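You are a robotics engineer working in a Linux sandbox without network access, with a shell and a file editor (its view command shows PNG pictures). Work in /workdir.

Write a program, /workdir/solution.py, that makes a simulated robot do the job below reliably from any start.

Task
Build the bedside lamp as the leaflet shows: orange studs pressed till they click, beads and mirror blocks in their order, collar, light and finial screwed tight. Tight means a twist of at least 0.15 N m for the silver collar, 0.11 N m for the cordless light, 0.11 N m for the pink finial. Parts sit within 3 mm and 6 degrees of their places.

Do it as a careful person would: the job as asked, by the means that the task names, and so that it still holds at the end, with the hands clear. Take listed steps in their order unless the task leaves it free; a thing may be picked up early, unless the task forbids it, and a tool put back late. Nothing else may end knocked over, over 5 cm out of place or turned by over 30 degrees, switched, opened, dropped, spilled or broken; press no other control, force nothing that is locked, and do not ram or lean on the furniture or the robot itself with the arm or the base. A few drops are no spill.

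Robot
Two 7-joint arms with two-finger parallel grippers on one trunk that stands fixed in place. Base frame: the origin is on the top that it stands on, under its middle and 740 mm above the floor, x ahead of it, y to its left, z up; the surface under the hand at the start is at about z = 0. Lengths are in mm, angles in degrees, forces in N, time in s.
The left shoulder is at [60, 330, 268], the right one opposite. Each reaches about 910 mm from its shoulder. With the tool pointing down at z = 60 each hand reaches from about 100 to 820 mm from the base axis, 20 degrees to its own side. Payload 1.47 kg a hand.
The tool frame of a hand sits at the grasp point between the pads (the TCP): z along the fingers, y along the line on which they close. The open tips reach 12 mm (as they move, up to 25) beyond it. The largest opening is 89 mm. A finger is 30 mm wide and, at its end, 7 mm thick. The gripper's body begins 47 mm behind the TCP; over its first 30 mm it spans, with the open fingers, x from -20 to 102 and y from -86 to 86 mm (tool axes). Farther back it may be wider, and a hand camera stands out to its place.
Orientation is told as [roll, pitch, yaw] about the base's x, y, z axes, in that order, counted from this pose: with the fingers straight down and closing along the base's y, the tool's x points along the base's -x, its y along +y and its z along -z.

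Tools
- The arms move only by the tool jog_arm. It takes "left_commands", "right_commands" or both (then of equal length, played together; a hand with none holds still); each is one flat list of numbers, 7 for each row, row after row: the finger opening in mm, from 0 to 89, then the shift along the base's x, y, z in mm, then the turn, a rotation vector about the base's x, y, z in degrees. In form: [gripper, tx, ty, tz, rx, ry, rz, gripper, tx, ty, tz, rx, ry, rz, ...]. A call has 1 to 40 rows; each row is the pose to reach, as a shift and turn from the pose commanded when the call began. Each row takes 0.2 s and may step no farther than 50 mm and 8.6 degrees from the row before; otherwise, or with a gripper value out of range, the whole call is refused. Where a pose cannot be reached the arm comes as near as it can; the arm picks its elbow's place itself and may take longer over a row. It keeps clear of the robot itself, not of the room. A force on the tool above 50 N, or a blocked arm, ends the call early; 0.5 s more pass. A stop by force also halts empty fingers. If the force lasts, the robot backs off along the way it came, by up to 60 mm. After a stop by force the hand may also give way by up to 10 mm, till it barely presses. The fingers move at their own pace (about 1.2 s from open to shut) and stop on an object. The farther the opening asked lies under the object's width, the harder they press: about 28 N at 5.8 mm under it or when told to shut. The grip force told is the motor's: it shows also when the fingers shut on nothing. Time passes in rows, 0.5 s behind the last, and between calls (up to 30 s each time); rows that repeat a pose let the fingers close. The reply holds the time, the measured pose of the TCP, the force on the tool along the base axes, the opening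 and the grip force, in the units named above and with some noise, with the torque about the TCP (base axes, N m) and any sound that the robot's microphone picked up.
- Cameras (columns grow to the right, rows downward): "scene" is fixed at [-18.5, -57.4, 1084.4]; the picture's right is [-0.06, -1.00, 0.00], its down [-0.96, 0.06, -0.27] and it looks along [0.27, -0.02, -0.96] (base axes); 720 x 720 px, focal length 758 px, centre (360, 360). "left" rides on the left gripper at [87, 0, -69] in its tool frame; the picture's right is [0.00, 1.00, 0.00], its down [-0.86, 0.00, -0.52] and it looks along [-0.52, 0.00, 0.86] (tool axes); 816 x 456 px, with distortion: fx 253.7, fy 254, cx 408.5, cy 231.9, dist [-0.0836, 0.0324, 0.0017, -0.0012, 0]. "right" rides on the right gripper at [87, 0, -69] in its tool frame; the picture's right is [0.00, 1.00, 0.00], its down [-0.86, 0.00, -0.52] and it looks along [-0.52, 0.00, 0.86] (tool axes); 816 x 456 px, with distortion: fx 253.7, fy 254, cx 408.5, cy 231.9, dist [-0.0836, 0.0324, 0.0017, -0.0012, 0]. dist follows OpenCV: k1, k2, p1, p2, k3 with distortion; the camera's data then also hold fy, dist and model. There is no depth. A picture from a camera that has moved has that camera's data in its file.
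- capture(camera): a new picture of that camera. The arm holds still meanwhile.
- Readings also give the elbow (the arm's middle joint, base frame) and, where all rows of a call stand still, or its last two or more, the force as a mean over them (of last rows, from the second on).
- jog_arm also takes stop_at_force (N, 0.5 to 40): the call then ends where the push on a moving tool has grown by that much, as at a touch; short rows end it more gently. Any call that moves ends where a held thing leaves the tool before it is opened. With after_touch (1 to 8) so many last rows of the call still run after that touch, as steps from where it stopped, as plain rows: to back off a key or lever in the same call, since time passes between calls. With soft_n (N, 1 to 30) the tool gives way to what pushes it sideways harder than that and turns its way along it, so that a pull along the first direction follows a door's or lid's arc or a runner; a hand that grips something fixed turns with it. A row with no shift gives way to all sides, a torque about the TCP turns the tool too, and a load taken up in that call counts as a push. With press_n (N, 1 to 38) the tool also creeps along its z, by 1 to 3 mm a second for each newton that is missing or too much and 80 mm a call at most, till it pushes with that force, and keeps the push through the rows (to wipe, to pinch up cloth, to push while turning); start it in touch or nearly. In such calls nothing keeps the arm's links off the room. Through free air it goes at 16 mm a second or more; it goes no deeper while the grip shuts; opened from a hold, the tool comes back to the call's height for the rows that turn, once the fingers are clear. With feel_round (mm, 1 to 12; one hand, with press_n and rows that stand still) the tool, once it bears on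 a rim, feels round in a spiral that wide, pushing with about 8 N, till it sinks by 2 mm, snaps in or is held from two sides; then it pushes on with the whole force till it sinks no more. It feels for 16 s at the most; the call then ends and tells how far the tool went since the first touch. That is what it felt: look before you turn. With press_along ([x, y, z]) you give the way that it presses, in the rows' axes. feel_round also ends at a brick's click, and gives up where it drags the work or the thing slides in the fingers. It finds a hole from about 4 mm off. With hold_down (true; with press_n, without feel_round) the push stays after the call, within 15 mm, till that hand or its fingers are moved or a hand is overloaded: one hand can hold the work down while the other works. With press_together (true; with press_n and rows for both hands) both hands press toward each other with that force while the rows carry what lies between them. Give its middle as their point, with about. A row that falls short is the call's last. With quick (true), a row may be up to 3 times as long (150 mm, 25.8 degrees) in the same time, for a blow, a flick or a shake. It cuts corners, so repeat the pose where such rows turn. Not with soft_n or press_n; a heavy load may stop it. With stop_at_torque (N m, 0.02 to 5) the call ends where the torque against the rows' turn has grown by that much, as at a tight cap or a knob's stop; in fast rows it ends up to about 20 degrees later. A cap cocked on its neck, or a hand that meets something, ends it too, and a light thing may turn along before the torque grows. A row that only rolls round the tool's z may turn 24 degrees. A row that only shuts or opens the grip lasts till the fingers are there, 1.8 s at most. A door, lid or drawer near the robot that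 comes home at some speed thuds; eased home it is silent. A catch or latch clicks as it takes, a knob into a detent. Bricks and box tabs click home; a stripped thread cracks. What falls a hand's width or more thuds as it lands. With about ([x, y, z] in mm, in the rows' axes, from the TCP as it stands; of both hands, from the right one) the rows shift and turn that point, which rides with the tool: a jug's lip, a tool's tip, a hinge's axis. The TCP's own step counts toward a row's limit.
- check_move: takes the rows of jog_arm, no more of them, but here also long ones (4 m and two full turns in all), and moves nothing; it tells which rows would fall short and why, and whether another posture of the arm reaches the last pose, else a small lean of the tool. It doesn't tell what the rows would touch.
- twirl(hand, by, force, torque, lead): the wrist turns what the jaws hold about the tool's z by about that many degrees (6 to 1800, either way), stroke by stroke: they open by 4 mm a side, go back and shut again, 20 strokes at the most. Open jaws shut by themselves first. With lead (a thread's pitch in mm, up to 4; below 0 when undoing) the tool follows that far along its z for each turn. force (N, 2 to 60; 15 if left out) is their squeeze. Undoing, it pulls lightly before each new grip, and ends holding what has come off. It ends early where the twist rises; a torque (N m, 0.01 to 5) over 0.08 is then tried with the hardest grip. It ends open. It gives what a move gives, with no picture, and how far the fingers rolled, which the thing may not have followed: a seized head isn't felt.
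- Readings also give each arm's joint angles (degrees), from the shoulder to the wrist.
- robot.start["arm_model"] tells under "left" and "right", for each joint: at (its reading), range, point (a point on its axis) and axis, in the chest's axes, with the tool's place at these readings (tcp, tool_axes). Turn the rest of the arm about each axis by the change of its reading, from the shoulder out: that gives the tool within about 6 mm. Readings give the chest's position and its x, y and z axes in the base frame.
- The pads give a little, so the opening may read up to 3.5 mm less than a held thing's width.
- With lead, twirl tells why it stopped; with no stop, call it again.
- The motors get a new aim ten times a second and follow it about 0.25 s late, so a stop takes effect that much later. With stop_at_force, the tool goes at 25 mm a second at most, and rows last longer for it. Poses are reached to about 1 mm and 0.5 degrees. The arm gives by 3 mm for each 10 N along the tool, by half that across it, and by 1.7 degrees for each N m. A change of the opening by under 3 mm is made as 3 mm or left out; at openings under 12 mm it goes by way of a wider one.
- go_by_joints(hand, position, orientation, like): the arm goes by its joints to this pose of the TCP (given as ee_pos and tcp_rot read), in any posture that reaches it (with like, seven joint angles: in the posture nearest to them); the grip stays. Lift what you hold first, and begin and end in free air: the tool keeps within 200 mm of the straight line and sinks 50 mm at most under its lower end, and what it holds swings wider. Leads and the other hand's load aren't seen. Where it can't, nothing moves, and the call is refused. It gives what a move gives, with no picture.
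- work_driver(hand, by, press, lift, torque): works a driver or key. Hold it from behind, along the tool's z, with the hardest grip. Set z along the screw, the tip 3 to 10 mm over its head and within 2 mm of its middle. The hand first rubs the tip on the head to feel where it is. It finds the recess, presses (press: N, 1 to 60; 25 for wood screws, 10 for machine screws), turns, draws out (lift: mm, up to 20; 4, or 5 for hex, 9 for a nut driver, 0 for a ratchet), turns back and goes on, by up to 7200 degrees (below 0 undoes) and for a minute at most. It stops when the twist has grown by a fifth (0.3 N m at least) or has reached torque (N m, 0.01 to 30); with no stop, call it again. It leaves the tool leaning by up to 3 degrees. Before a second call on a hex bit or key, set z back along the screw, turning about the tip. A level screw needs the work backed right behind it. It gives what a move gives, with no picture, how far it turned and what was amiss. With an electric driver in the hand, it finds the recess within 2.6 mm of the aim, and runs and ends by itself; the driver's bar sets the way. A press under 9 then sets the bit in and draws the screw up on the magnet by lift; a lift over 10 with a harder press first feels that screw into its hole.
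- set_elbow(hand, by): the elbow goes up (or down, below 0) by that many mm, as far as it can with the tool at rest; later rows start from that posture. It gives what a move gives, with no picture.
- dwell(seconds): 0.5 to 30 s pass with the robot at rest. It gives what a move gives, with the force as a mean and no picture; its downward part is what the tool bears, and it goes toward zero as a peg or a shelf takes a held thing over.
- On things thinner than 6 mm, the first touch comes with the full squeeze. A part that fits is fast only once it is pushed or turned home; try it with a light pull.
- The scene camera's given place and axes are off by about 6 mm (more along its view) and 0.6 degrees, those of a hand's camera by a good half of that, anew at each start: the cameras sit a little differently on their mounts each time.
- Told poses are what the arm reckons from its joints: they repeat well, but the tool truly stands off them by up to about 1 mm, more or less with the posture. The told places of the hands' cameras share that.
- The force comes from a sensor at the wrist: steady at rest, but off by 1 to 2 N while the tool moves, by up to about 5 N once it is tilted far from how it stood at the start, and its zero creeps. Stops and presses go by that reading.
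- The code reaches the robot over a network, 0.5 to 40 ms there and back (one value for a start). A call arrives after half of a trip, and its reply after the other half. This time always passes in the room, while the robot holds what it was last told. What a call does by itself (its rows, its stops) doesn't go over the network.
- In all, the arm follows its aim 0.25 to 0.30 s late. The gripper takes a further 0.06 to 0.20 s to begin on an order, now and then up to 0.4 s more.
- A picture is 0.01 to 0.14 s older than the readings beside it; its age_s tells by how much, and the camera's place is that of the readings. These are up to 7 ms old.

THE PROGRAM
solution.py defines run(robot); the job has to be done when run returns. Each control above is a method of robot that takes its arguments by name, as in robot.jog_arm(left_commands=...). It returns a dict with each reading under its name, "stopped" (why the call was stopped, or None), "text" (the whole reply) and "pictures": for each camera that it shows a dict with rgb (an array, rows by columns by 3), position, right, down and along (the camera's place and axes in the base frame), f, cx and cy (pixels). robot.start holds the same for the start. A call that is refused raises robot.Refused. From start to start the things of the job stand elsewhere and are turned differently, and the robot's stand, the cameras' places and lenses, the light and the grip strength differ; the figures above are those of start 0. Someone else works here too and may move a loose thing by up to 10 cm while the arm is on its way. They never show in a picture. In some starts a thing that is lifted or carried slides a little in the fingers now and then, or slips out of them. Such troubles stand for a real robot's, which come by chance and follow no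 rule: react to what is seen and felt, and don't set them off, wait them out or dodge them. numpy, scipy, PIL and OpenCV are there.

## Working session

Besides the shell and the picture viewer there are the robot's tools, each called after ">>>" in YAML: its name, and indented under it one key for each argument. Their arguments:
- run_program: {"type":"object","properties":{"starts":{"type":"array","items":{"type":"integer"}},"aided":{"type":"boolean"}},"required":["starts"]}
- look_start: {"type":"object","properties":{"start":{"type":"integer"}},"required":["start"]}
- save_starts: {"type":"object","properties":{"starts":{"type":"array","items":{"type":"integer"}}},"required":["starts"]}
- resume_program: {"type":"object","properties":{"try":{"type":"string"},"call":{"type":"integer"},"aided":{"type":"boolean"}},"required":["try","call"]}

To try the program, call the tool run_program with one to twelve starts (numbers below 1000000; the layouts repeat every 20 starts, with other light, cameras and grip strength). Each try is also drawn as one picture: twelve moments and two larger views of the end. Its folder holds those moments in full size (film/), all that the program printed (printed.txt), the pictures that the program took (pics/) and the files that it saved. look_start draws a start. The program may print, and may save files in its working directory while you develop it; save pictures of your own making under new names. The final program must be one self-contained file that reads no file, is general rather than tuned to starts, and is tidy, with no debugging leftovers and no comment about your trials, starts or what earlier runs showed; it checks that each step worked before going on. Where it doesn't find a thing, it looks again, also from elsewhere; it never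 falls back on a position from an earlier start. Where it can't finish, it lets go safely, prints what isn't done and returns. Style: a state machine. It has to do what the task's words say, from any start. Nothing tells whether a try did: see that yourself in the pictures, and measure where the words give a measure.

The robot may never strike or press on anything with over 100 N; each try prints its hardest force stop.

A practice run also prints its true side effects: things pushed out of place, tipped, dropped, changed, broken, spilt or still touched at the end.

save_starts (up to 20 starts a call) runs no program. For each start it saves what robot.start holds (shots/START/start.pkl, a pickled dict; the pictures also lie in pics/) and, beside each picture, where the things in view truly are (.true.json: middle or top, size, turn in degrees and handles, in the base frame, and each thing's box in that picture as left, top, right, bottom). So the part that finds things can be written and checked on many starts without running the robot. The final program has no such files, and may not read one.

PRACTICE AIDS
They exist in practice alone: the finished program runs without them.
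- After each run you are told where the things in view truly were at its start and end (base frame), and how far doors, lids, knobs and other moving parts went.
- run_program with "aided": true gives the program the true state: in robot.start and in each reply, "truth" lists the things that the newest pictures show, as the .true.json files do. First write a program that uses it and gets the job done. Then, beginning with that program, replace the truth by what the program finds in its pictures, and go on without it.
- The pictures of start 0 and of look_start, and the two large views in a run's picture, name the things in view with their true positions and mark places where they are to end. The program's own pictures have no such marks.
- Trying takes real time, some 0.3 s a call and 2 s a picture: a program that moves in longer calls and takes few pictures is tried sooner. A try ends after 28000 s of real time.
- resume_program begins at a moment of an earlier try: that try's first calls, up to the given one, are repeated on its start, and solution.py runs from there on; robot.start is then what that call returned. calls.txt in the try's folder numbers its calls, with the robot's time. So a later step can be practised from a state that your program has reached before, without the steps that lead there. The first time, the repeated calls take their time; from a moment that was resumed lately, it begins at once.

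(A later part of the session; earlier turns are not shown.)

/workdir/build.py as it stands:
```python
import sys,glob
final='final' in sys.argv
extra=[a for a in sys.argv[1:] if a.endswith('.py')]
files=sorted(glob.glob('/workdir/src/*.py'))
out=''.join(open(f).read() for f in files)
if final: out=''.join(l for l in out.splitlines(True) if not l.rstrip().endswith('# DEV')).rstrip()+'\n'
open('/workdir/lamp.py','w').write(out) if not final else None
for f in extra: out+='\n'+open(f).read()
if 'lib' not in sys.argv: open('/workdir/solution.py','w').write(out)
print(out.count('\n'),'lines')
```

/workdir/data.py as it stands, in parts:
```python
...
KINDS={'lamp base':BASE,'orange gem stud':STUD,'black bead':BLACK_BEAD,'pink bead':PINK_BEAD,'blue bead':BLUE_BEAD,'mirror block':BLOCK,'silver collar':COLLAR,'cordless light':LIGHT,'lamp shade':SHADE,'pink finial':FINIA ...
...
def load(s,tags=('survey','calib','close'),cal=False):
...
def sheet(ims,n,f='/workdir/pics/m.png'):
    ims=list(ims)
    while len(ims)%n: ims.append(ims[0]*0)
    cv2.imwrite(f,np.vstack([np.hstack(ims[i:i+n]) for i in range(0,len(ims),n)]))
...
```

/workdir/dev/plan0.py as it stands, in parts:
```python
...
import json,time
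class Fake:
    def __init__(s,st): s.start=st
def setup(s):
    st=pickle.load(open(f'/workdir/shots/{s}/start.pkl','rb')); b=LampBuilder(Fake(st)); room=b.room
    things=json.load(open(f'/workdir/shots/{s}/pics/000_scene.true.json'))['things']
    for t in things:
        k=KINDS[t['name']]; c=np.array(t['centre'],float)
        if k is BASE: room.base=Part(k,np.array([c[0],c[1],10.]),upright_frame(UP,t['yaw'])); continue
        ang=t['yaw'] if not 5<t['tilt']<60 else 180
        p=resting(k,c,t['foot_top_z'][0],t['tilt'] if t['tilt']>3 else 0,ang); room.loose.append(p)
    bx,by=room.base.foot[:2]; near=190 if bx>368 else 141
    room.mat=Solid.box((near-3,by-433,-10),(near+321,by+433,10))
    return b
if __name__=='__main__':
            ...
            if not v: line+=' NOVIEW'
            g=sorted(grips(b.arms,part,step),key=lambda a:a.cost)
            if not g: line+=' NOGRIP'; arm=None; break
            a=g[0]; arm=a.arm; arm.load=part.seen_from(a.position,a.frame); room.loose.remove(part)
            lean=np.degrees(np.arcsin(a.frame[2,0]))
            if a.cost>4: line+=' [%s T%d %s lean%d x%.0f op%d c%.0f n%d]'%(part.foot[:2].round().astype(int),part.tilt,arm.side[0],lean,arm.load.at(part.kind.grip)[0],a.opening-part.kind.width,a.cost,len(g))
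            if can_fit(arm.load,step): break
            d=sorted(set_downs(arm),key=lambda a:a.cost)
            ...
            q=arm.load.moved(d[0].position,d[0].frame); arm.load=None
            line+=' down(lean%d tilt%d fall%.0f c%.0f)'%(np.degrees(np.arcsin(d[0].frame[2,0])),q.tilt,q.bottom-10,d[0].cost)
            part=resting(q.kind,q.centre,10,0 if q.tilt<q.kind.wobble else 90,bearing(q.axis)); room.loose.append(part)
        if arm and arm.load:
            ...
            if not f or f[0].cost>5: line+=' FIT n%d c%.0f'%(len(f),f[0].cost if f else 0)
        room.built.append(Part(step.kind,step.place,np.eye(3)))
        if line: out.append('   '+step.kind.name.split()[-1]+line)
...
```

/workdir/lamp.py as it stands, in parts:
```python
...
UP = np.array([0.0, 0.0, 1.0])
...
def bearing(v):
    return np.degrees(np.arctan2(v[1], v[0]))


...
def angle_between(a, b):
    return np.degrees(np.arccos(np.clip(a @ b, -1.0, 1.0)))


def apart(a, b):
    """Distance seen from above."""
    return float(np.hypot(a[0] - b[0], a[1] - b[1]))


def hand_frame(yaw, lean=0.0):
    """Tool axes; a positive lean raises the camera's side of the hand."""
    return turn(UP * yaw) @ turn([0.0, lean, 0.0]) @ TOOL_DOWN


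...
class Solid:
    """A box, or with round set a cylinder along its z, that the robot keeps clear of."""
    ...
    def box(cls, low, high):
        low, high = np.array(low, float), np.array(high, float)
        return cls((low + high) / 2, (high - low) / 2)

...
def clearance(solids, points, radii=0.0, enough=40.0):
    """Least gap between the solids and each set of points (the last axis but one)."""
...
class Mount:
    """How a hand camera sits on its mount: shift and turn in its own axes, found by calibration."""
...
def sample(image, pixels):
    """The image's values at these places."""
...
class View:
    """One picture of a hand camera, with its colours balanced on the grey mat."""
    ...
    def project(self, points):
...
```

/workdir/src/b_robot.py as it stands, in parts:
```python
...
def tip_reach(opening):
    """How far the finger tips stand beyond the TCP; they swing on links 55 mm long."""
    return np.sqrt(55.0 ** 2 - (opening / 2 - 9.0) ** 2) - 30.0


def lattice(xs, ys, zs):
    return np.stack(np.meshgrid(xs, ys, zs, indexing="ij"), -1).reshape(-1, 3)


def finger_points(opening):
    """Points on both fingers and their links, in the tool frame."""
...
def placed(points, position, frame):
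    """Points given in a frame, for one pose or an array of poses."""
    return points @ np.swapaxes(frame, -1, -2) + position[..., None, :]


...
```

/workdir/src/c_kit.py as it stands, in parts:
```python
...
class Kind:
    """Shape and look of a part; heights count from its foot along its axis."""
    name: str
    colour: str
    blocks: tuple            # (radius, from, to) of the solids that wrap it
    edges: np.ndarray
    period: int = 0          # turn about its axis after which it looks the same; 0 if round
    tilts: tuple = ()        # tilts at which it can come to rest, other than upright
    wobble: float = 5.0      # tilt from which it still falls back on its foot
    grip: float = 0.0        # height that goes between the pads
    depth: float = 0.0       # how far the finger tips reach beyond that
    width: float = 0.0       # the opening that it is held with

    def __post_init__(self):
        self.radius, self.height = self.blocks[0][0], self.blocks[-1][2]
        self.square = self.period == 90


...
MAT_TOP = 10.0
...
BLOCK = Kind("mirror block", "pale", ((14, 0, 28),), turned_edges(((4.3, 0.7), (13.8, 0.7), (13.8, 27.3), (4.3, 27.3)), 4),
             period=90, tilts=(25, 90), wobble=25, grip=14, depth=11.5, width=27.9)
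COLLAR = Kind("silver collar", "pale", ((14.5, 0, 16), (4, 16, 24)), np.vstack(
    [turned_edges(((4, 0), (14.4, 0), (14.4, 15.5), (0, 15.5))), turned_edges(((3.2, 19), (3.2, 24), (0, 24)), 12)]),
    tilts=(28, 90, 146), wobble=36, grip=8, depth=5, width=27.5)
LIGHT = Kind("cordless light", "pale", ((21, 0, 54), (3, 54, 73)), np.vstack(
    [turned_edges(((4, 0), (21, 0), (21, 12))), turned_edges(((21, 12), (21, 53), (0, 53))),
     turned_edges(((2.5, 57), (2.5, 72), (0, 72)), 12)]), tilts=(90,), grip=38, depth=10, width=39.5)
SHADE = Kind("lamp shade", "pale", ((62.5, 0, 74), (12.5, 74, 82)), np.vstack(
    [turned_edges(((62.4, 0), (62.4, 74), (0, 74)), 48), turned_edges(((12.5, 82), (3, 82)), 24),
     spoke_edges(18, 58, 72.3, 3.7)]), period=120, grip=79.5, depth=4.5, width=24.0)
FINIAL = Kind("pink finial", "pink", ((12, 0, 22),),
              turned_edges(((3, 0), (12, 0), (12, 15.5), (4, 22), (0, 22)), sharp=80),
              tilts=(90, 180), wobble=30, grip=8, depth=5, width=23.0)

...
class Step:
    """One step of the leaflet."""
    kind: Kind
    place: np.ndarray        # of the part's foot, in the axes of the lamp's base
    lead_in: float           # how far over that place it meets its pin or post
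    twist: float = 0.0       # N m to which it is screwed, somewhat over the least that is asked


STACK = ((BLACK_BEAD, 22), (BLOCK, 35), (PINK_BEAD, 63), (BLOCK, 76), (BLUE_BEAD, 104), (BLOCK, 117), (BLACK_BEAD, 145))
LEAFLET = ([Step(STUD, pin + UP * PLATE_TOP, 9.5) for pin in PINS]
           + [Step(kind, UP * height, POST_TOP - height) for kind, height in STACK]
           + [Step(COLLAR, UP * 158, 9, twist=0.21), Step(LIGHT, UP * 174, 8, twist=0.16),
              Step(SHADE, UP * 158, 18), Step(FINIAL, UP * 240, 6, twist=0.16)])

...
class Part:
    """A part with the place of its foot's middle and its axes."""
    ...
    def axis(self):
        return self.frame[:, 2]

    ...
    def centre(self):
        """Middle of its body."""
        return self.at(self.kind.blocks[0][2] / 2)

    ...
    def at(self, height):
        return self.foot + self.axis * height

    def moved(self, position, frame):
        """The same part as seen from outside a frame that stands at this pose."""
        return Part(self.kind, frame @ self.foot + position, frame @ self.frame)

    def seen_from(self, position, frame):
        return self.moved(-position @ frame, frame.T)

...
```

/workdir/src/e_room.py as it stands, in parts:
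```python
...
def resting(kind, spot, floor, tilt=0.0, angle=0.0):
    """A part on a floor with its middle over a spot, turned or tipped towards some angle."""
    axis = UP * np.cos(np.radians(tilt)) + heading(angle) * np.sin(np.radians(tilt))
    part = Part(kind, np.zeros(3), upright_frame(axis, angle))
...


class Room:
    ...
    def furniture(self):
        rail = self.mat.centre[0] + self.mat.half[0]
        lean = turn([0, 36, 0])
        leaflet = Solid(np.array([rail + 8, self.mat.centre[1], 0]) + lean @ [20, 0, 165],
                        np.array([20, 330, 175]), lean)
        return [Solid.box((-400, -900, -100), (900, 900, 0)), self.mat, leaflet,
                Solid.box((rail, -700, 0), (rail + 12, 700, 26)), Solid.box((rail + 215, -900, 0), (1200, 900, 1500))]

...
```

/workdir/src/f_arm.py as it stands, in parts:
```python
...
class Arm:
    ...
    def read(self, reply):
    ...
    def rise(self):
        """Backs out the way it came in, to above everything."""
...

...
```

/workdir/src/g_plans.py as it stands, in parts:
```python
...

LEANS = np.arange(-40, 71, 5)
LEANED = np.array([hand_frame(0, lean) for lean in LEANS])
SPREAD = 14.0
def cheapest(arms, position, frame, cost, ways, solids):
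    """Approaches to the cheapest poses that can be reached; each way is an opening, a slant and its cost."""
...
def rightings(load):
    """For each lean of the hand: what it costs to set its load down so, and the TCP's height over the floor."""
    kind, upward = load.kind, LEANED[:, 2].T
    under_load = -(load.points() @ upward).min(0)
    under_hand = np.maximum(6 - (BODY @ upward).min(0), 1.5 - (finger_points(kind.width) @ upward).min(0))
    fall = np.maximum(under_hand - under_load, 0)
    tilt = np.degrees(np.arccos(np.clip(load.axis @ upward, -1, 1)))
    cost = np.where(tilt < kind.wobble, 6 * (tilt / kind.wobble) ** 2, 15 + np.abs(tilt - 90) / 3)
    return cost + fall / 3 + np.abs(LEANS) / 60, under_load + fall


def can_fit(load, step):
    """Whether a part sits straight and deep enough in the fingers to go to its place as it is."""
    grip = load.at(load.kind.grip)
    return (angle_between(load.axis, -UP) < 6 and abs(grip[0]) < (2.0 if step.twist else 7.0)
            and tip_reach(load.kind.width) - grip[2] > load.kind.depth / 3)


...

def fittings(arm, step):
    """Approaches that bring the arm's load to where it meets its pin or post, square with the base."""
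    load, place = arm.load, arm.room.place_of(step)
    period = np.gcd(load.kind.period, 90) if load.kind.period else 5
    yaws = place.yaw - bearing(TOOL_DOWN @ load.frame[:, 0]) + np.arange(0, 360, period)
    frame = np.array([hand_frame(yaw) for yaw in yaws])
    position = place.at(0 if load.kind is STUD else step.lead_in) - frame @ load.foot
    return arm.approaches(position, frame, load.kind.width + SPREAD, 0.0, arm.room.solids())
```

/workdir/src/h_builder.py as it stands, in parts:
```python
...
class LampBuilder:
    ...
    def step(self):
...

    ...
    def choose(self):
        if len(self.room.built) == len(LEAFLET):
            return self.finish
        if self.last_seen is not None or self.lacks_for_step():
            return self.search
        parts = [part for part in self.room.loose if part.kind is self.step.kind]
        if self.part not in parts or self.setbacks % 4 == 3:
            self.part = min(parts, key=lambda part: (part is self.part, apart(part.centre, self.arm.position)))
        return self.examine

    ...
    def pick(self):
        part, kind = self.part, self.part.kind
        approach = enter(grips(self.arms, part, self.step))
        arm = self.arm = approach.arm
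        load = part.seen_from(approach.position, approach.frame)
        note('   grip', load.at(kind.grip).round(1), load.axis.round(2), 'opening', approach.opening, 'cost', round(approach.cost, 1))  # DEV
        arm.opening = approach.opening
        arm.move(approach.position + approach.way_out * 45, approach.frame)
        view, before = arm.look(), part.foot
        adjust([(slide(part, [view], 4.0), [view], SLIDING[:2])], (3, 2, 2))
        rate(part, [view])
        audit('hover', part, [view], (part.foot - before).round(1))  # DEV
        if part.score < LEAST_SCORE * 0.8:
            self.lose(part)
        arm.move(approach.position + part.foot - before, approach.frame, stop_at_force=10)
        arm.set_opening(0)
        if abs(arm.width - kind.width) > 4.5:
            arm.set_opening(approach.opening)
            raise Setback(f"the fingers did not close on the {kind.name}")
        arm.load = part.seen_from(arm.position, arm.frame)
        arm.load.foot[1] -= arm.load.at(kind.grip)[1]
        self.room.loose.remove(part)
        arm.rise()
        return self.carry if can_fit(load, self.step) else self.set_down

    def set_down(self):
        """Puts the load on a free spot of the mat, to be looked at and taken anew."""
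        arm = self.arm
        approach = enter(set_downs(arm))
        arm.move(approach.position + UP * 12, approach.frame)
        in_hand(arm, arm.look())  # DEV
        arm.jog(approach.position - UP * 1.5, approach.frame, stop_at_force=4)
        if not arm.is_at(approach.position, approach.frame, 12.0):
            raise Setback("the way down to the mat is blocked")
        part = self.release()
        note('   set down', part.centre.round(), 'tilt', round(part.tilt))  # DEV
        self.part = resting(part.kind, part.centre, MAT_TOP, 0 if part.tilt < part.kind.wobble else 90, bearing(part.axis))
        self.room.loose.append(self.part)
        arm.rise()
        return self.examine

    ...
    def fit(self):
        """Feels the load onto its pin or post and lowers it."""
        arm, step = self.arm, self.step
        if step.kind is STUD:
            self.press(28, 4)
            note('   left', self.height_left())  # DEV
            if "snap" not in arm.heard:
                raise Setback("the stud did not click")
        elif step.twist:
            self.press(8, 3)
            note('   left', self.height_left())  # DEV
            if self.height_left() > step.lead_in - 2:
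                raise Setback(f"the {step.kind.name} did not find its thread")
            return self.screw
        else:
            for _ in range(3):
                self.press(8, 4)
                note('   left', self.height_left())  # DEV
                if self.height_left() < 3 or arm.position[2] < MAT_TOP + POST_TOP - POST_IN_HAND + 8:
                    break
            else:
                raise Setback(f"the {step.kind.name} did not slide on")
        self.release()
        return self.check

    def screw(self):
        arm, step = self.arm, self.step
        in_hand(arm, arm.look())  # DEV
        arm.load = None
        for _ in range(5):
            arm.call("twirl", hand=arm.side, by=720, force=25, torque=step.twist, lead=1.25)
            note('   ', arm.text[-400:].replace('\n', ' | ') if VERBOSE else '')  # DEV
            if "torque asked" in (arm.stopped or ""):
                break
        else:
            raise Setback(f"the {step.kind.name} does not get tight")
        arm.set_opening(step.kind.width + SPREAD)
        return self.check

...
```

```bash
cd /workdir && export OMP_NUM_THREADS=1 OPENBLAS_NUM_THREADS=1; cat > /tmp/m2.py <<'EOF'
import sys; sys.path.insert(0,'/workdir')
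from data import *
np.set_printoptions(precision=2,suppress=True,linewidth=200)
ims=[]
for s in range(20):
    st=pickle.load(open(f'/workdir/shots/{s}/start.pkl','rb'))
    v=View(st['pictures']['scene'],Mount(),[])
    c=sample(v.rgb,v.project(lattice(np.arange(90,130,5),np.arange(-220,220,10),[0])))/v.grey
    print(s,v.grey,np.median(c,0),round(float(np.median(c[:,0]/c[:,2])),2),end=' | ')
    ims.append(cv2.resize(v.rgb[150:600,:,::-1],(360,225),interpolation=cv2.INTER_AREA))
sheet(ims,4)
EOF
python /tmp/m2.py
```

```text
0 [82. 79. 79.] [2.16 1.68 1.11] 1.93 | 1 [91. 90. 96.] [1.97 1.51 1.  ] 1.95 | 2 [131. 134. 142.] [1.11 1.02 0.87] 1.22 | 3 [87. 87. 91.] [1.95 1.49 0.96] 1.97 | 4 [73. 78. 83.] [2.15 1.59 1.04] 2.02 | 5 [121. 109. 109.] [1.88 1.84 1.73] 1.09 | 6 [76. 77. 81.] [2.11 1.64 1.09] nan | 7 [92. 90. 93.] [2.01 1.58 1.12] 1.88 | 8 [172. 162. 165.] [1.18 1.04 0.88] 1.32 | 9 [88. 85. 90.] [2.14 1.68 1.11] 1.9 | 10 [82. 82. 86.] [2.13 1.63 1.09] 1.93 | 11 [90. 88. 89.] [2.18 1.7  1.16] 1.87 | 12 [90. 84. 85.] [2.02 1.59 1.06] 1.95 | 13 [150. 142. 144.] [0.91 0.85 0.77] 1.19 | 14 [95. 93. 96.] [1.79 1.38 0.85] 2.08 | 15 [83. 79. 80.] [2.19 1.72 1.14] 1.92 | 16 [91. 87. 89.] [1.94 1.46 0.9 ] 2.13 | 17 [74. 75. 78.] [2.15 1.64 1.06] 2.02 | 18 [82. 77. 78.] [2.15 1.7  1.15] 1.85 | 19 [134. 128. 133.] [1.43 1.18 0.98] 1.77 | /tmp/m2.py:9: RuntimeWarning: invalid value encountered in divide
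  print(s,v.grey,np.median(c,0),round(float(np.median(c[:,0]/c[:,2])),2),end=' | ')
/tmp/m2.py:9: RuntimeWarning: divide by zero encountered in divide
  print(s,v.grey,np.median(c,0),round(float(np.median(c[:,0]/c[:,2])),2),end=' | ')
```

View /workdir/pics/m.png

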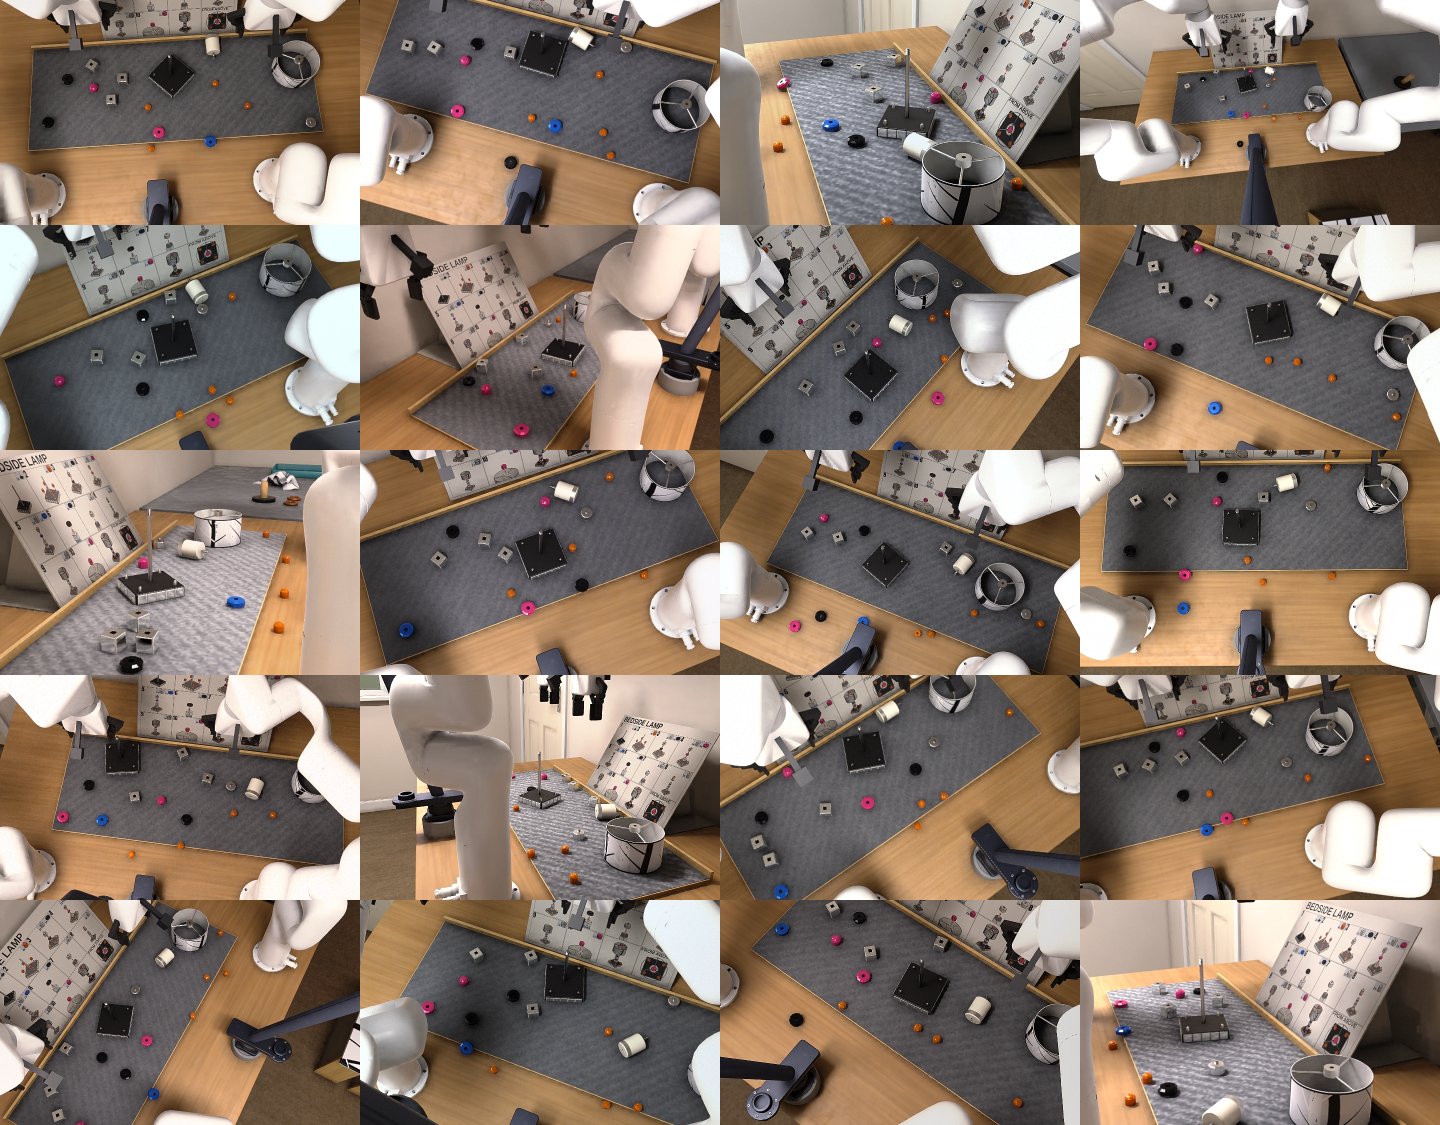

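```bash
cd /workdir && export OMP_NUM_THREADS=1 OPENBLAS_NUM_THREADS=1; python - <<'EOF'
s=open('dev/plan0.py').read()
s=s.replace("""    bx,by=room.base.foot[:2]; near=190 if bx>368 else 141
    room.mat=Solid.box((near-3,by-433,-10),(near+321,by+433,10))
""","""    lo,hi=pickle.load(open('/workdir/dev/mats.pkl','rb'))[s]
    if lo[0]==120: lo,hi={5:((191,-388),(511,478)),6:((142,-500),(462,366)),13:((142,-388),(462,478))}.get(s,((191,-520),(511,440)))
    room.mat=Solid.box((*lo,-10),(*hi,10))
""").replace("line+=' NOGRIP';","line+=' NOGRIP %s T%d'%(part.foot.round(),part.tilt); room.loose.remove(part);")
open('dev/plan0.py','w').write(s)
EOF
(timeout 570 python dev/plan0.py 0 1 2 3 4 5 6 7 8 9 > /tmp/a.txt 2>&1 & timeout 570 python dev/plan0.py 10 11 12 13 14 15 16 17 18 19 > /tmp/b.txt 2>&1; wait); cat /tmp/a.txt /tmp/b.txt | sed 's/down(lean-[0-9]* tilt[0-5] fall-*0 c[0-9])/D/; s/down(lean70 tilt0 fall0 c[0-9])/U/'
```

```text
0 [392. -53.  10.] 22
   bead [[ 186 -154] T27 l lean-25 x-0 op14 c4 n140]
   collar [[ 217 -451] T0 r lean-10 x0 op14 c13 n165] D
   light [[ 499 -191] T90 r lean-19 x-0 op14 c11 n283] U
1 [366.  56.  10.] 20
   bead [[70 59] T0 r lean0 x-5 op14 c4 n31]
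   light [[435 -14] T90 l lean-25 x0 op14 c11 n273] down(lean65 tilt0 fall0 c8)
2 [395. -30.  10.] 23
   stud [[ 497 -280] T0 r lean0 x5 op14 c8 n26]
   bead [[188 260] T34 r lean-10 x9 op14 c16 n31] down(lean-34 tilt9 fall0 c6)
   light [[ 389 -163] T90 r lean-19 x-0 op14 c12 n133] U
3 [393.  17.  10.] 33
   stud [[ 161 -256] T0 l lean-19 x-0 op14 c14 n74] D
   stud [[ 163 -108] T90 l lean-5 x5 op7 c23 n26] down(lean65 tilt19 fall11 c16)
   bead [[55 74] T0 l lean0 x0 op14 c5 n47]
   block NOGRIP [493. 190.  10.] T0
   light [[ 463 -149] T90 r lean-19 x9 op14 c13 n167] U
   shade [[ 242 -359] T0 r lean-10 x-0 op14 c13 n39] D
   finial NOGRIP [485. -14.  10.] T0
4 [317. -78.  10.] 24
   light [[ 402 -196] T90 l lean0 x0 op14 c23 n165] down(lean0 tilt90 fall0 c19) [[415 102] T90 r lean-19 x0 op14 c11 n158] U
Traceback (most recent call last):
  File "/workdir/dev/plan0.py", line 20, in <module>
    b=setup(s); room=b.room; out=[]; t0=time.time()
  File "/workdir/dev/plan0.py", line 10, in setup
    k=KINDS[t['name']]; c=np.array(t['centre'],float)
      ~~~~~^^^^^^^^^^^
KeyError: 'leaflet'
10 [269.  36.  10.] 32
   stud [[ 128 -166] T0 l lean0 x5 op7 c5 n79]
   stud [[ 115 -129] T179 l lean-19 x0 op14 c32 n54] down(lean65 tilt95 fall9 c28) [[398  -2] T89 r lean0 x-9 op14 c15 n323] down(lean65 tilt25 fall-0 c13)
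   bead [[  2 209] T0 l lean-29 x9 op14 c17 n41] D
   bead [[86 29] T0 r lean-10 x-5 op14 c17 n60] D
   collar [[ 282 -399] T0 r lean0 x0 op14 c6 n216]
   light [[ 373 -189] T90 l lean-19 x-0 op14 c11 n293] U
11 [314.  32.  10.] 33
   bead [[249 349] T0 r lean-10 x0 op14 c13 n118] D
   bead [[183 189] T24 r lean-19 x5 op14 c4 n124]
   bead [[ 86 192] T0 r lean-10 x-0 op14 c14 n48] D
   light [[ 457 -116] T90 r lean-19 x0 op14 c11 n102] U
   finial [[394 102] T0 l lean-20 x5 op14 c14 n59] D
12 [440. 137.  10.] 23
   stud [[152  65] T90 r lean0 x-0 op14 c25 n114] down(lean0 tilt90 fall-0 c21) [[409 -10] T90 l lean0 x-9 op14 c15 n336] down(lean65 tilt24 fall-0 c14)
   light [[ 372 -284] T89 r lean-19 x-0 op14 c11 n78] U
13 [315.  91.  10.] 20
   stud [[ 234 -344] T0 l lean-9 x-0 op14 c12 n68] D
   bead [[193 395] T0 l lean-30 x9 op14 c17 n105] D
   block NOGRIP [483. 253.  10.] T0
   bead [[291 368] T0 l lean0 x0 op14 c5 n414]
   block NOGRIP [465. 152.  10.] T0
   block NOGRIP [464.  -6.  10.] T0
   light NOGRIP [433. -93.  31.] T90
14 [423.  99.  10.] 19
   bead [[236 466] T0 l lean-10 x0 op14 c14 n159] D
   light NOGRIP [483.  -3.  31.] T89
   finial [[493 297] T0 l lean10 x-0 op14 c11 n85] down(lean10 tilt0 fall-0 c5)
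15 [ 428. -118.   10.] 21
   stud [[ 258 -329] T0 l lean0 x5 op14 c5 n75]
   bead [[186 -19] T29 l lean25 x-5 op14 c7 n122]
   light [[ 489 -238] T90 r lean-19 x0 op14 c12 n132] U
16 [398. 130.  10.] 21
   bead [[182 268] T24 r lean-19 x9 op14 c15 n32] down(lean-29 tilt15 fall0 c6)
   light [[ 377 -118] T90 r lean0 x-0 op14 c24 n132] down(lean0 tilt90 fall-0 c19) [[ 465 -118] T90 r lean0 x-0 op14 c23 n153] down(lean0 tilt90 fall-0 c19) [[ 465 -118] T90 r lean0 x0 op14 c23 n51] down(lean0 tilt90 fall-0 c19) [[ 465 -118] T90 r lean0 x0 op14 c23 n51] down(lean0 tilt90 fall-0 c19)
17 [438.  51.  10.] 22
   bead [[240 354] T0 r lean-10 x0 op14 c14 n64] D
   bead [[181 212] T30 r lean0 x9 op14 c12 n118] down(lean-19 tilt11 fall0 c5)
   collar [[ 493 -231] T0 r lean10 x5 op14 c13 n115] down(lean5 tilt4 fall-0 c4)
   light [[ 315 -158] T90 r lean-19 x-0 op14 c11 n168] U
18 [354. -92.  10.] 19
   stud [[ 255 -429] T0 r lean-10 x0 op14 c12 n120] D
   collar NOGRIP [ 134. -444.   12.] T146
   light [[ 368 -239] T90 r lean-20 x0 op14 c10 n87] U
19 [357.  93.  10.] 20
   bead [[212 334] T0 r lean-10 x0 op14 c13 n25] D
   light [[ 293 -256] T90 l lean0 x-0 op14 c23 n218] down(lean0 tilt90 fall-0 c20) [[467 236] T89 r lean-19 x-0 op14 c11 n217] U
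```

```bash
cd /workdir && python - <<'EOF'
def sub(f,a,b,n=1):
    s=open(f).read(); assert a in s,(f,a); open(f,'w').write(s.replace(a,b,n))
f='src/c_kit.py'
sub(f,'''    width: float = 0.0       # the opening that it is held with
''','''    width: float = 0.0       # the opening that it is held with
    twist: float = 0.0       # N m to which it is screwed, somewhat over the least that is asked
''')
sub(f,'''    twist: float = 0.0       # N m to which it is screwed, somewhat over the least that is asked


STACK''','''

STACK''')
sub(f,'[Step(COLLAR, UP * 158, 9, twist=0.21), Step(LIGHT, UP * 174, 8, twist=0.16),\n              Step(SHADE, UP * 158, 18), Step(FINIAL, UP * 240, 6, twist=0.16)]','[Step(COLLAR, UP * 158, 9), Step(LIGHT, UP * 174, 8), Step(SHADE, UP * 158, 18), Step(FINIAL, UP * 240, 6)]')
sub(f,'depth=5, width=27.5)','depth=5, width=27.5, twist=0.21)')
sub(f,'tilts=(90,), grip=38, depth=10, width=39.5)','tilts=(90,), grip=40, depth=10, width=39.5, twist=0.16)')
sub(f,'depth=5, width=23.0)','depth=5, width=23.0, twist=0.16)')
sub(f,'grip=14, depth=11.5','grip=20, depth=17.5')
sub('src/e_room.py','np.array([rail + 8, self.mat.centre[1], 0])','np.array([rail + 14, self.mat.centre[1], 0])')
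sub('src/e_room.py','np.array([20, 330, 175])','np.array([20, 250, 175])')
s=open('src/g_plans.py').read()
i=s.index('def can_fit'); j=s.index('def fittings')
s=s[:i]+'''def can_fit(load):
    """Whether a part sits straight and deep enough in the fingers to go to its place as it is."""
    kind, grip = load.kind, load.at(load.kind.grip)
    return (angle_between(load.axis, -UP) < 6 and abs(grip[0]) < (2.0 if kind.twist else 7.0)
            and tip_reach(kind.width) - grip[2] > kind.depth / 3)


def grip_yaws(part):
    """Yaws of the hand that suit a part, each with its cost: the fingers should close across its axis."""
    if part.kind.square:
        return [(bearing(side) + turned, 0) for side in part.frame.T[:2] if abs(side[2]) < 0.4 for turned in (90, 270)]
    lying = np.hypot(*part.axis[:2])
    askew = [(turned, abs(np.sin(np.radians(turned))) * lying) for turned in range(0, 360, 15)]
    return [(bearing(part.axis) + turned, 30 * share * (share > 0.1)) for turned, share in askew if share < 0.6]


def grips(arms, part):
    """Approaches that take a part by its sides: fit for its place if that can be, else fit for righting it."""
    kind, room = part.kind, arms[0].room
    shares = (1, 0.7, 0.45, 0.2) + (1.5,) * int(60 < part.tilt < 120)
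    poses = []
    for (yaw, askew), lean in product(grip_yaws(part), LEANS[LEANS <= 70]):
        frame = hand_frame(yaw, lean)
        for shift, share in product((0, -5, 5, -9, 9), shares) if lean % 10 == 0 or part.tilt > 8 and not askew else ():
            position = part.at(kind.grip) - frame @ [shift, 0, tip_reach(kind.width) - kind.depth * share]
            poses.append((position, frame, askew + abs(shift) / 4 + abs(lean) / 20 + 6 * (1 - share)))
    position, frame, cost = (np.array(column) for column in zip(*poses))
    others = room.solids([part])
    free = clearance(others, placed(finger_points(kind.width), position, frame), enough=2.0) > 0.9
    position, frame, cost = position[free], frame[free], cost[free]
    for i, pose in enumerate(zip(position, frame)):
        load = part.seen_from(*pose)
        cost[i] += 0 if can_fit(load) else 8 + rightings(load)[0].min()
    for miss in lattice([-2, 2], [-2, 2], [0]) if len(cost) else ():
        cost += 1.5 * (clearance(others, placed(finger_points(kind.width + SPREAD), position + miss, frame), enough=2.0) < 0)
    ways = [(kind.width + SPREAD, 0, 0), (kind.width + SPREAD / 2, 0, 3), (kind.width + SPREAD, 0.8, 1)]
    return cheapest(arms, position, frame, cost, ways, room.solids())


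def landed(part):
    """How a part comes to rest on the mat when it is let go."""
    return resting(part.kind, part.centre, MAT_TOP, 0 if part.tilt < part.kind.wobble else 90,
                   part.yaw if part.tilt < 10 else bearing(part.axis))


def set_downs(arm):
    """Approaches that put the arm's load on a free spot of the mat, as upright as can be and good to take again."""
    room, load = arm.room, arm.load
    low, high = room.mat.centre - room.mat.half + 35 + load.kind.radius, room.mat.centre + room.mat.half - 50 - load.kind.radius
    spots = lattice(np.arange(high[0], low[0], -30), np.arange(low[1], high[1], 30), [MAT_TOP])
    solids = [solid for part in room.parts() for solid in part.solids()]
    free = clearance(solids, spots[:, None] + UP * 8, enough=200.0) - load.kind.radius
    awkward = 240 / np.maximum(free, 1) + np.abs(spots[:, 1] - arm.sign * 150) / 200
    for middle, room_wanted in ((arm.chain.shoulder, 310), (arm.other.chain.shoulder, 310), (room.base.foot, 170)):
        awkward += np.maximum(room_wanted - np.linalg.norm((spots - middle)[:, :2], axis=1), 0) / 10
    costs, heights = rightings(load)
    poses = []
    for spot, i, yaw in product(np.argsort(awkward)[:25], np.argsort(costs)[:4], range(0, 360, 30)):
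        frame = hand_frame(yaw, LEANS[i])
        position = (spots[spot] - frame @ load.centre) * [1, 1, 0] + UP * (MAT_TOP + heights[i])
        poses.append((position, frame, costs[i] + awkward[spot]))
    position, frame, cost = (np.array(column) for column in zip(*poses))
    found = cheapest([arm], position, frame, cost, [(load.kind.width + SPREAD, 0, 0)], room.solids())
    weighed = []
    for approach in sorted(found, key=lambda approach: approach.cost)[:14]:
        part = landed(load.moved(approach.position, approach.frame))
        again = min([grip.cost for grip in grips([arm, arm.other], part)] + [60])
        approach.cost += again
        weighed.append(approach)
        if len(weighed) > 2 and again < (17 if part.tilt > 45 else 6):
            break
    return weighed


'''+s[j:]
s=s.replace('LEANS = np.arange(-40, 71, 5)','LEANS = np.arange(-40, 86, 5)').replace("np.abs(LEANS) / 60,","(LEANS / 60) ** 4,")
open('src/g_plans.py','w').write(s)
f='src/h_builder.py'
sub(f,'grips(self.arms, part, self.step)','grips(self.arms, part)')
sub(f,'can_fit(load, self.step)','can_fit(load) and kind is self.step.kind')
sub(f,"self.part = resting(part.kind, part.centre, MAT_TOP, 0 if part.tilt < part.kind.wobble else 90, bearing(part.axis))","self.part = landed(part)")
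sub(f,"elif step.twist:","elif step.kind.twist:")
sub(f,"torque=step.twist","torque=step.kind.twist")
sub(f,'''        arm.rise()
        return self.examine
''','''        arm.rise()
        return self.choose
''')
sub(f,'''        parts = [part for part in self.room.loose if part.kind is self.step.kind]
''','''        parts = [part for part in self.room.loose if part.kind is self.step.kind]
        if self.step.kind is SHADE:
            parts = [part for part in self.room.loose if part.kind is FINIAL and apart(part.foot, self.room.base.foot) < 140] or parts
''')
f='dev/plan0.py'
sub(f,"        k=KINDS[t['name']];","        if t['name'] not in KINDS: continue\n        k=KINDS[t['name']];")
sub(f,"grips(b.arms,part,step)","grips(b.arms,part)")
sub(f,"can_fit(arm.load,step)","can_fit(arm.load)")
sub(f,"part=resting(q.kind,q.centre,10,0 if q.tilt<q.kind.wobble else 90,bearing(q.axis))","part=landed(q)")
sub(f,"room.built.append(Part(step.kind,step.place,np.eye(3)))","room.built.append(Part(step.kind,step.place,np.eye(3))) if step.kind is not SHADE or apart(room.loose[0].foot,room.base.foot)>140 else None")
sub(f,"ang=t['yaw'] if not 5<t['tilt']<60 else 180","ang=t['yaw']+FLIP if not 5<t['tilt']<60 else 180")
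sub(f,"class Fake:","import os; FLIP=int(os.environ.get('FLIP',0))\nclass Fake:")
sub(f,"if a.cost>4:","if a.cost>7 and (a.cost>15 or part.tilt>5):")
sub(f,"            line+=' down(","            if line: line+=' down(")
EOF
export OMP_NUM_THREADS=1 OPENBLAS_NUM_THREADS=1; python build.py lib; (timeout 570 python dev/plan0.py 0 1 2 3 4 5 6 7 8 9 > /tmp/a.txt 2>&1 & timeout 570 python dev/plan0.py 10 11 12 13 14 15 16 17 18 19 > /tmp/b.txt 2>&1; wait); cat /tmp/a.txt /tmp/b.txt | sed 's/down(lean-[0-9]* tilt[0-5] fall-*0 c[0-9]*)/D/; s/down(lean70 tilt0 fall-*0 c[0-9]*)/U/' | grep -v "lean-19 x-*0 op14 c1[0-4] n[0-9]*\] U$"
```

```text
1431 lines
0 [392. -53.  10.] 58
1 [366.  56.  10.] 34
   light [[435 -14] T90 l lean-29 x-0 op14 c12 n265] down(lean59 tilt0 fall0 c8)
2 [395. -30.  10.] 40
   bead [[188 260] T34 r lean-29 x9 op14 c19 n43] down(lean-40 tilt23 fall0 c11)
   light [[ 389 -163] T90 r lean-14 x0 op14 c10 n163] down(lean75 tilt0 fall0 c11)
3 [393.  17.  10.] 77
   stud [[ 163 -108] T90 l lean0 x5 op7 c26 n74] down(lean65 tilt24 fall12 c19)
   light [[ 463 -149] T90 r lean-25 x9 op14 c14 n199] down(lean65 tilt0 fall0 c7)
4 [317. -78.  10.] 52
   light [[ 402 -196] T90 l lean0 x-5 op14 c23 n147] down(lean0 tilt90 fall0 c28) [[415  72] T90 r lean-19 x0 op14 c9 n201] U
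Traceback (most recent call last):
  File "/workdir/dev/plan0.py", line 24, in <module>
    part=[p for p in room.loose if p.kind is step.kind][0]; line=''
         ~~~~~~~~~~~~~~~~~~~~~~~~~~~~~~~~~~~~~~~~~~~~~~^^^
IndexError: list index out of range
10 [269.  36.  10.] 85
   stud [[ 115 -129] T179 l lean-14 x0 op14 c33 n76] down(lean59 tilt105 fall8 c45) [[403 207] T89 r lean0 x-9 op14 c15 n236] down(lean65 tilt24 fall-0 c14)
   bead [[  2 209] T0 l lean-29 x9 op14 c17 n41] D
   bead [[86 29] T0 r lean-29 x9 op14 c18 n121] D
11 [314.  32.  10.] 52
12 [440. 137.  10.] 50
   stud [[152  65] T90 r lean0 x-0 op14 c25 n6] down(lean0 tilt90 fall-0 c35) [[241  35] T89 l lean0 x-9 op14 c15 n322] down(lean65 tilt24 fall0 c16)
   light [[ 372 -284] T89 r lean-19 x0 op14 c9 n87] U
13 [315.  91.  10.] 66
   bead [[193 395] T0 l lean-30 x9 op14 c17 n105] D
   block NOGRIP [483. 253.  10.] T0
   block [[465 152] T0 r lean10 x-9 op14 c17 n67] down(lean10 tilt0 fall-1 c6)
   block [[464  -6] T0 l lean19 x-5 op14 c17 n12] down(lean14 tilt5 fall0 c6)
   light [[433 -93] T90 r lean-5 x0 op14 c29 n103] down(lean-5 tilt90 fall0 c27) [[405 -69] T90 l lean-19 x-0 op14 c9 n293] U
14 [423.  99.  10.] 39
   light [[483  -3] T89 l lean-9 x5 op14 c23 n284] down(lean79 tilt0 fall8 c14)
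15 [ 428. -118.   10.] 35
   bead [[186 -19] T29 l lean25 x-5 op14 c8 n84]
16 [398. 130.  10.] 43
   bead [[182 268] T24 r lean-19 x9 op14 c14 n22] down(lean-29 tilt14 fall0 c6)
   light [[ 377 -118] T90 l lean-5 x-9 op14 c20 n132] down(lean84 tilt0 fall5 c14)
17 [438.  51.  10.] 50
   bead [[181 212] T30 r lean0 x9 op14 c12 n82] down(lean-19 tilt11 fall0 c5)
   light [[ 315 -158] T90 r lean-19 x0 op14 c9 n197] U
18 [354. -92.  10.] 64
   collar [[ 134 -444] T146 r lean-29 x9 op14 c35 n16] down(lean25 tilt91 fall-0 c32) [[442  88] T90 l lean-10 x-9 op14 c11 n301] down(lean59 tilt19 fall0 c9)
   light [[ 368 -239] T90 r lean-20 x-0 op14 c9 n96] U
19 [357.  93.  10.] 37
   light [[ 293 -256] T90 l lean-10 x0 op14 c14 n8] down(lean79 tilt0 fall6 c14)
```

```bash
cd /workdir && python build.py
```

```text
1431 lines
```

>>> run_program:
  starts: [0,7,11]
  aided: true

```text
start 0: the program ran to its end; ended at 620 s after 491 calls; force stops 0; side effects: none; picture: runs/015_start0/film.png
truly, at the start (base frame, mm): lamp base middle [392.0, -53.0, 93.0], turned -45.0 degrees; black bead middle [271.0, 321.0, 17.0], turned -154.0 degrees; mirror block middle [439.0, 188.0, 24.0], turned -124.0 degrees; pink bead middle [218.0, -6.0, 17.0], turned 21.0 degrees; mirror block middle [324.0, 130.0, 24.0], turned 0.0 degrees; blue bead middle [183.0, -154.0, 13.0], turned -90.0 degrees; mirror block middle [390.0, 95.0, 24.0], turned 177.0 degrees; black bead middle [403.0, 266.0, 17.0], turned -40.0 degrees; lamp shade middle [391.0, -424.0, 51.0], turned -146.0 degrees; orange gem stud middle [282.0, -274.0, 19.0], turned 90.0 degrees; orange gem stud middle [173.0, 20.0, 9.0], turned 35.0 degrees; orange gem stud middle [296.0, 23.0, 19.0],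 turned -5.0 degrees; orange gem stud middle [358.0, -184.0, 19.0], turned -32.0 degrees; silver collar middle [217.0, -451.0, 22.0], turned 150.0 degrees; cordless light middle [472.0, -186.0, 31.0], turned 170.0 degrees; pink finial middle [369.0, 185.0, 21.0], turned -119.0 degrees
truly, at the end (base frame, mm): lamp base middle [392.0, -53.0, 93.0], turned -45.0 degrees; black bead middle [271.0, 321.0, 17.0], turned -154.0 degrees; mirror block middle [439.0, 188.0, 24.0], turned -124.0 degrees; pink bead middle [393.0, -53.0, 79.0], turned 26.0 degrees; mirror block middle [391.0, -53.0, 100.0], turned -43.0 degrees; blue bead middle [183.0, -154.0, 13.0], turned -90.0 degrees; mirror block middle [392.0, -53.0, 59.0], turned 133.0 degrees; black bead middle [392.0, -53.0, 38.0], turned -67.0 degrees; lamp shade middle [391.0, -424.0, 51.0], turned -146.0 degrees; orange gem stud middle [443.0, -53.0, 41.0], turned 30.0 degrees; orange gem stud middle [392.0, -104.0, 41.0], turned 84.0 degrees; orange gem stud middle [392.0, -2.0, 41.0], turned -128.0 degrees; orange gem stud middle [341.0, -53.0, 41.0], turned -6.0 degrees; silver collar middle [217.0, -451.0, 22.0], turned 150.0 degrees; cordless light middle [472.0, -186.0, 31.0], turned 170.0 degrees; pink finial middle [369.0, 185.0, 21.0], turned -119.0 degrees
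Step 9: no arm can get there.
Step 9: no arm can get there.
Step 9: no arm can get there.
Step 9: no arm can get there.
Step 9: no arm can get there.
Step 9: no arm can get there.
Step 9: no arm can get there.
Step 9: no arm can get there.
Step 9: no arm can get there.
Step 9: no arm can get there.
Not done: blue bead, mirror block, black bead, silver collar, cordless light, lamp shade, pink finial.
real time 1938 pictures 83

start 7: the program ran to its end; ended at 1180 s after 625 calls; force stops 5, the hardest at 72 N; side effects: ml shade is still touched; ml finial is still touched; picture: runs/015_start7/film.png
truly, at the start (base frame, mm): lamp base middle [378.0, 78.0, 93.0], turned -56.0 degrees; black bead middle [219.0, 272.0, 17.0], turned -124.0 degrees; mirror block middle [357.0, 371.0, 24.0], turned 28.0 degrees; pink bead middle [206.0, 341.0, 17.0], turned -166.0 degrees; mirror block middle [402.0, 424.0, 24.0], turned -56.0 degrees; blue bead middle [119.0, 120.0, 7.0], turned -163.0 degrees; mirror block middle [373.0, 239.0, 24.0], turned -103.0 degrees; black bead middle [345.0, 306.0, 17.0], turned -25.0 degrees; lamp shade middle [450.0, -261.0, 51.0], turned -110.0 degrees; orange gem stud middle [284.0, 39.0, 19.0], turned -140.0 degrees; orange gem stud middle [309.0, -31.0, 19.0], turned 9.0 degrees; orange gem stud middle [303.0, -129.0, 19.0], turned 81.0 degrees; orange gem stud middle [273.0, -311.0, 19.0], turned -40.0 degrees; silver collar middle [322.0, -285.0, 22.0], turned 153.0 degrees; cordless light middle [481.0, -63.0, 31.0], turned -101.0 degrees; pink finial middle [500.0, 338.0, 21.0], turned 104.0 degrees
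truly, at the end (base frame, mm): lamp base middle [453.0, 336.0, 127.0], turned -14.0 degrees; black bead middle [454.0, 336.0, 195.0], turned -72.0 degrees; mirror block middle [453.0, 335.0, 134.0], turned -19.0 degrees; pink bead middle [452.0, 336.0, 113.0], turned -39.0 degrees; mirror block middle [454.0, 335.0, 174.0], turned -105.0 degrees; blue bead middle [454.0, 336.0, 154.0], turned -128.0 degrees; mirror block middle [452.0, 337.0, 93.0], turned -113.0 degrees; black bead middle [452.0, 337.0, 72.0], turned -7.0 degrees; lamp shade middle [456.0, 335.0, 249.0], turned -44.0 degrees; orange gem stud middle [408.0, 310.0, 75.0], turned -146.0 degrees; orange gem stud middle [426.0, 380.0, 75.0], turned 33.0 degrees; orange gem stud middle [478.0, 293.0, 74.0], turned 139.0 degrees; orange gem stud middle [496.0, 363.0, 74.0], turned -97.0 degrees; silver collar middle [455.0, 335.0, 213.0], turned -90.0 degrees; cordless light middle [455.0, 335.0, 255.0], turned 69.0 degrees; pink finial middle [456.0, 335.0, 301.0], turned 112.0 degrees
Step 3: the orange stud is not where it was.
Step 15: the pink finial did not find its thread.
Step 15: the left hand did not get through: None.
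Step 15: the left hand did not get through: stopped in row 4 (left hand): the force on the tool passed its limit at 50 N (the readings are from after the stop); the commanded pose is now the measured one.
Step 15: the left hand did not get through: None.
Step 15: the left hand did not get through: stopped in row 4 (left hand): the force on the tool passed its limit at 56 N (the readings are from after the stop); the commanded pose is now the measured one.
Step 15: the left hand did not get through: stopped in row 4 (left hand): the force on the tool passed its limit at 55 N (the readings are from after the stop); the commanded pose is now the measured one.
Step 15: the left hand did not get through: stopped in row 4 (left hand): the force on the tool passed its limit at 72 N (the readings are from after the stop); the commanded pose is now the measured one.
Step 15: the left hand did not get through: None.
Step 15: the left hand did not get through: stopped in row 4 (left hand): the force on the tool passed its limit at 56 N (the readings are from after the stop); the commanded pose is now the measured one.
Step 15: the left hand did not get through: None.
Not done: pink finial.
real time 5118 pictures 118

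start 11: the program ran to its end; ended at 568 s after 472 calls; force stops 0; side effects: none; picture: runs/015_start11/film.png
truly, at the start (base frame, mm): lamp base middle [314.0, 32.0, 93.0], turned 88.0 degrees; black bead middle [249.0, 349.0, 17.0], turned 116.0 degrees; mirror block middle [394.0, 334.0, 24.0], turned -148.0 degrees; pink bead middle [180.0, 189.0, 13.0], turned -101.0 degrees; mirror block middle [397.0, 236.0, 24.0], turned 46.0 degrees; blue bead middle [86.0, 192.0, 7.0], turned -118.0 degrees; mirror block middle [401.0, -34.0, 24.0], turned -180.0 degrees; black bead middle [471.0, 88.0, 17.0], turned -59.0 degrees; lamp shade middle [416.0, -370.0, 51.0], turned 4.0 degrees; orange gem stud middle [173.0, -225.0, 9.0], turned 2.0 degrees; orange gem stud middle [219.0, 13.0, 19.0], turned -104.0 degrees; orange gem stud middle [157.0, -29.0, 9.0], turned -64.0 degrees; orange gem stud middle [497.0, -224.0, 19.0], turned 115.0 degrees; silver collar middle [377.0, -170.0, 22.0], turned -135.0 degrees; cordless light middle [444.0, -92.0, 31.0], turned 118.0 degrees; pink finial middle [394.0, 102.0, 21.0], turned -4.0 degrees
truly, at the end (base frame, mm): lamp base middle [314.0, 32.0, 93.0], turned 88.0 degrees; black bead middle [249.0, 349.0, 17.0], turned 116.0 degrees; mirror block middle [394.0, 334.0, 24.0], turned -148.0 degrees; pink bead middle [180.0, 189.0, 13.0], turned -101.0 degrees; mirror block middle [397.0, 236.0, 24.0], turned 46.0 degrees; blue bead middle [86.0, 192.0, 7.0], turned -118.0 degrees; mirror block middle [401.0, -34.0, 24.0], turned -180.0 degrees; black bead middle [471.0, 88.0, 17.0], turned -59.0 degrees; lamp shade middle [416.0, -370.0, 51.0], turned 4.0 degrees; orange gem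 stud middle [173.0, -225.0, 9.0], turned 2.0 degrees; orange gem stud middle [279.0, 70.0, 41.0], turned 129.0 degrees; orange gem stud middle [276.0, -2.0, 41.0], turned 0.0 degrees; orange gem stud middle [348.0, -5.0, 41.0], turned -145.0 degrees; silver collar middle [377.0, -170.0, 22.0], turned -135.0 degrees; cordless light middle [444.0, -92.0, 31.0], turned 118.0 degrees; pink finial middle [394.0, 102.0, 21.0], turned -4.0 degrees
Step 1: the stud did not click.
Step 1: the right hand did not get through: None.
Step 2: the stud did not click.
Step 3: no arm can get there.
Step 3: no arm can get there.
Step 3: no arm can get there.
Step 4: no arm can get there.
Step 4: no arm can get there.
Step 4: no arm can get there.
Step 4: no arm can get there.
Step 4: no arm can get there.
Step 4: no arm can get there.
Step 4: no arm can get there.
Step 4: no arm can get there.
Step 4: no arm can get there.
Step 4: no arm can get there.
Not done: orange stud, black bead, mirror block, pink bead, mirror block, blue bead, mirror block, black bead, silver collar, cordless light, lamp shade, pink finial.
real time 1812 pictures 74
```

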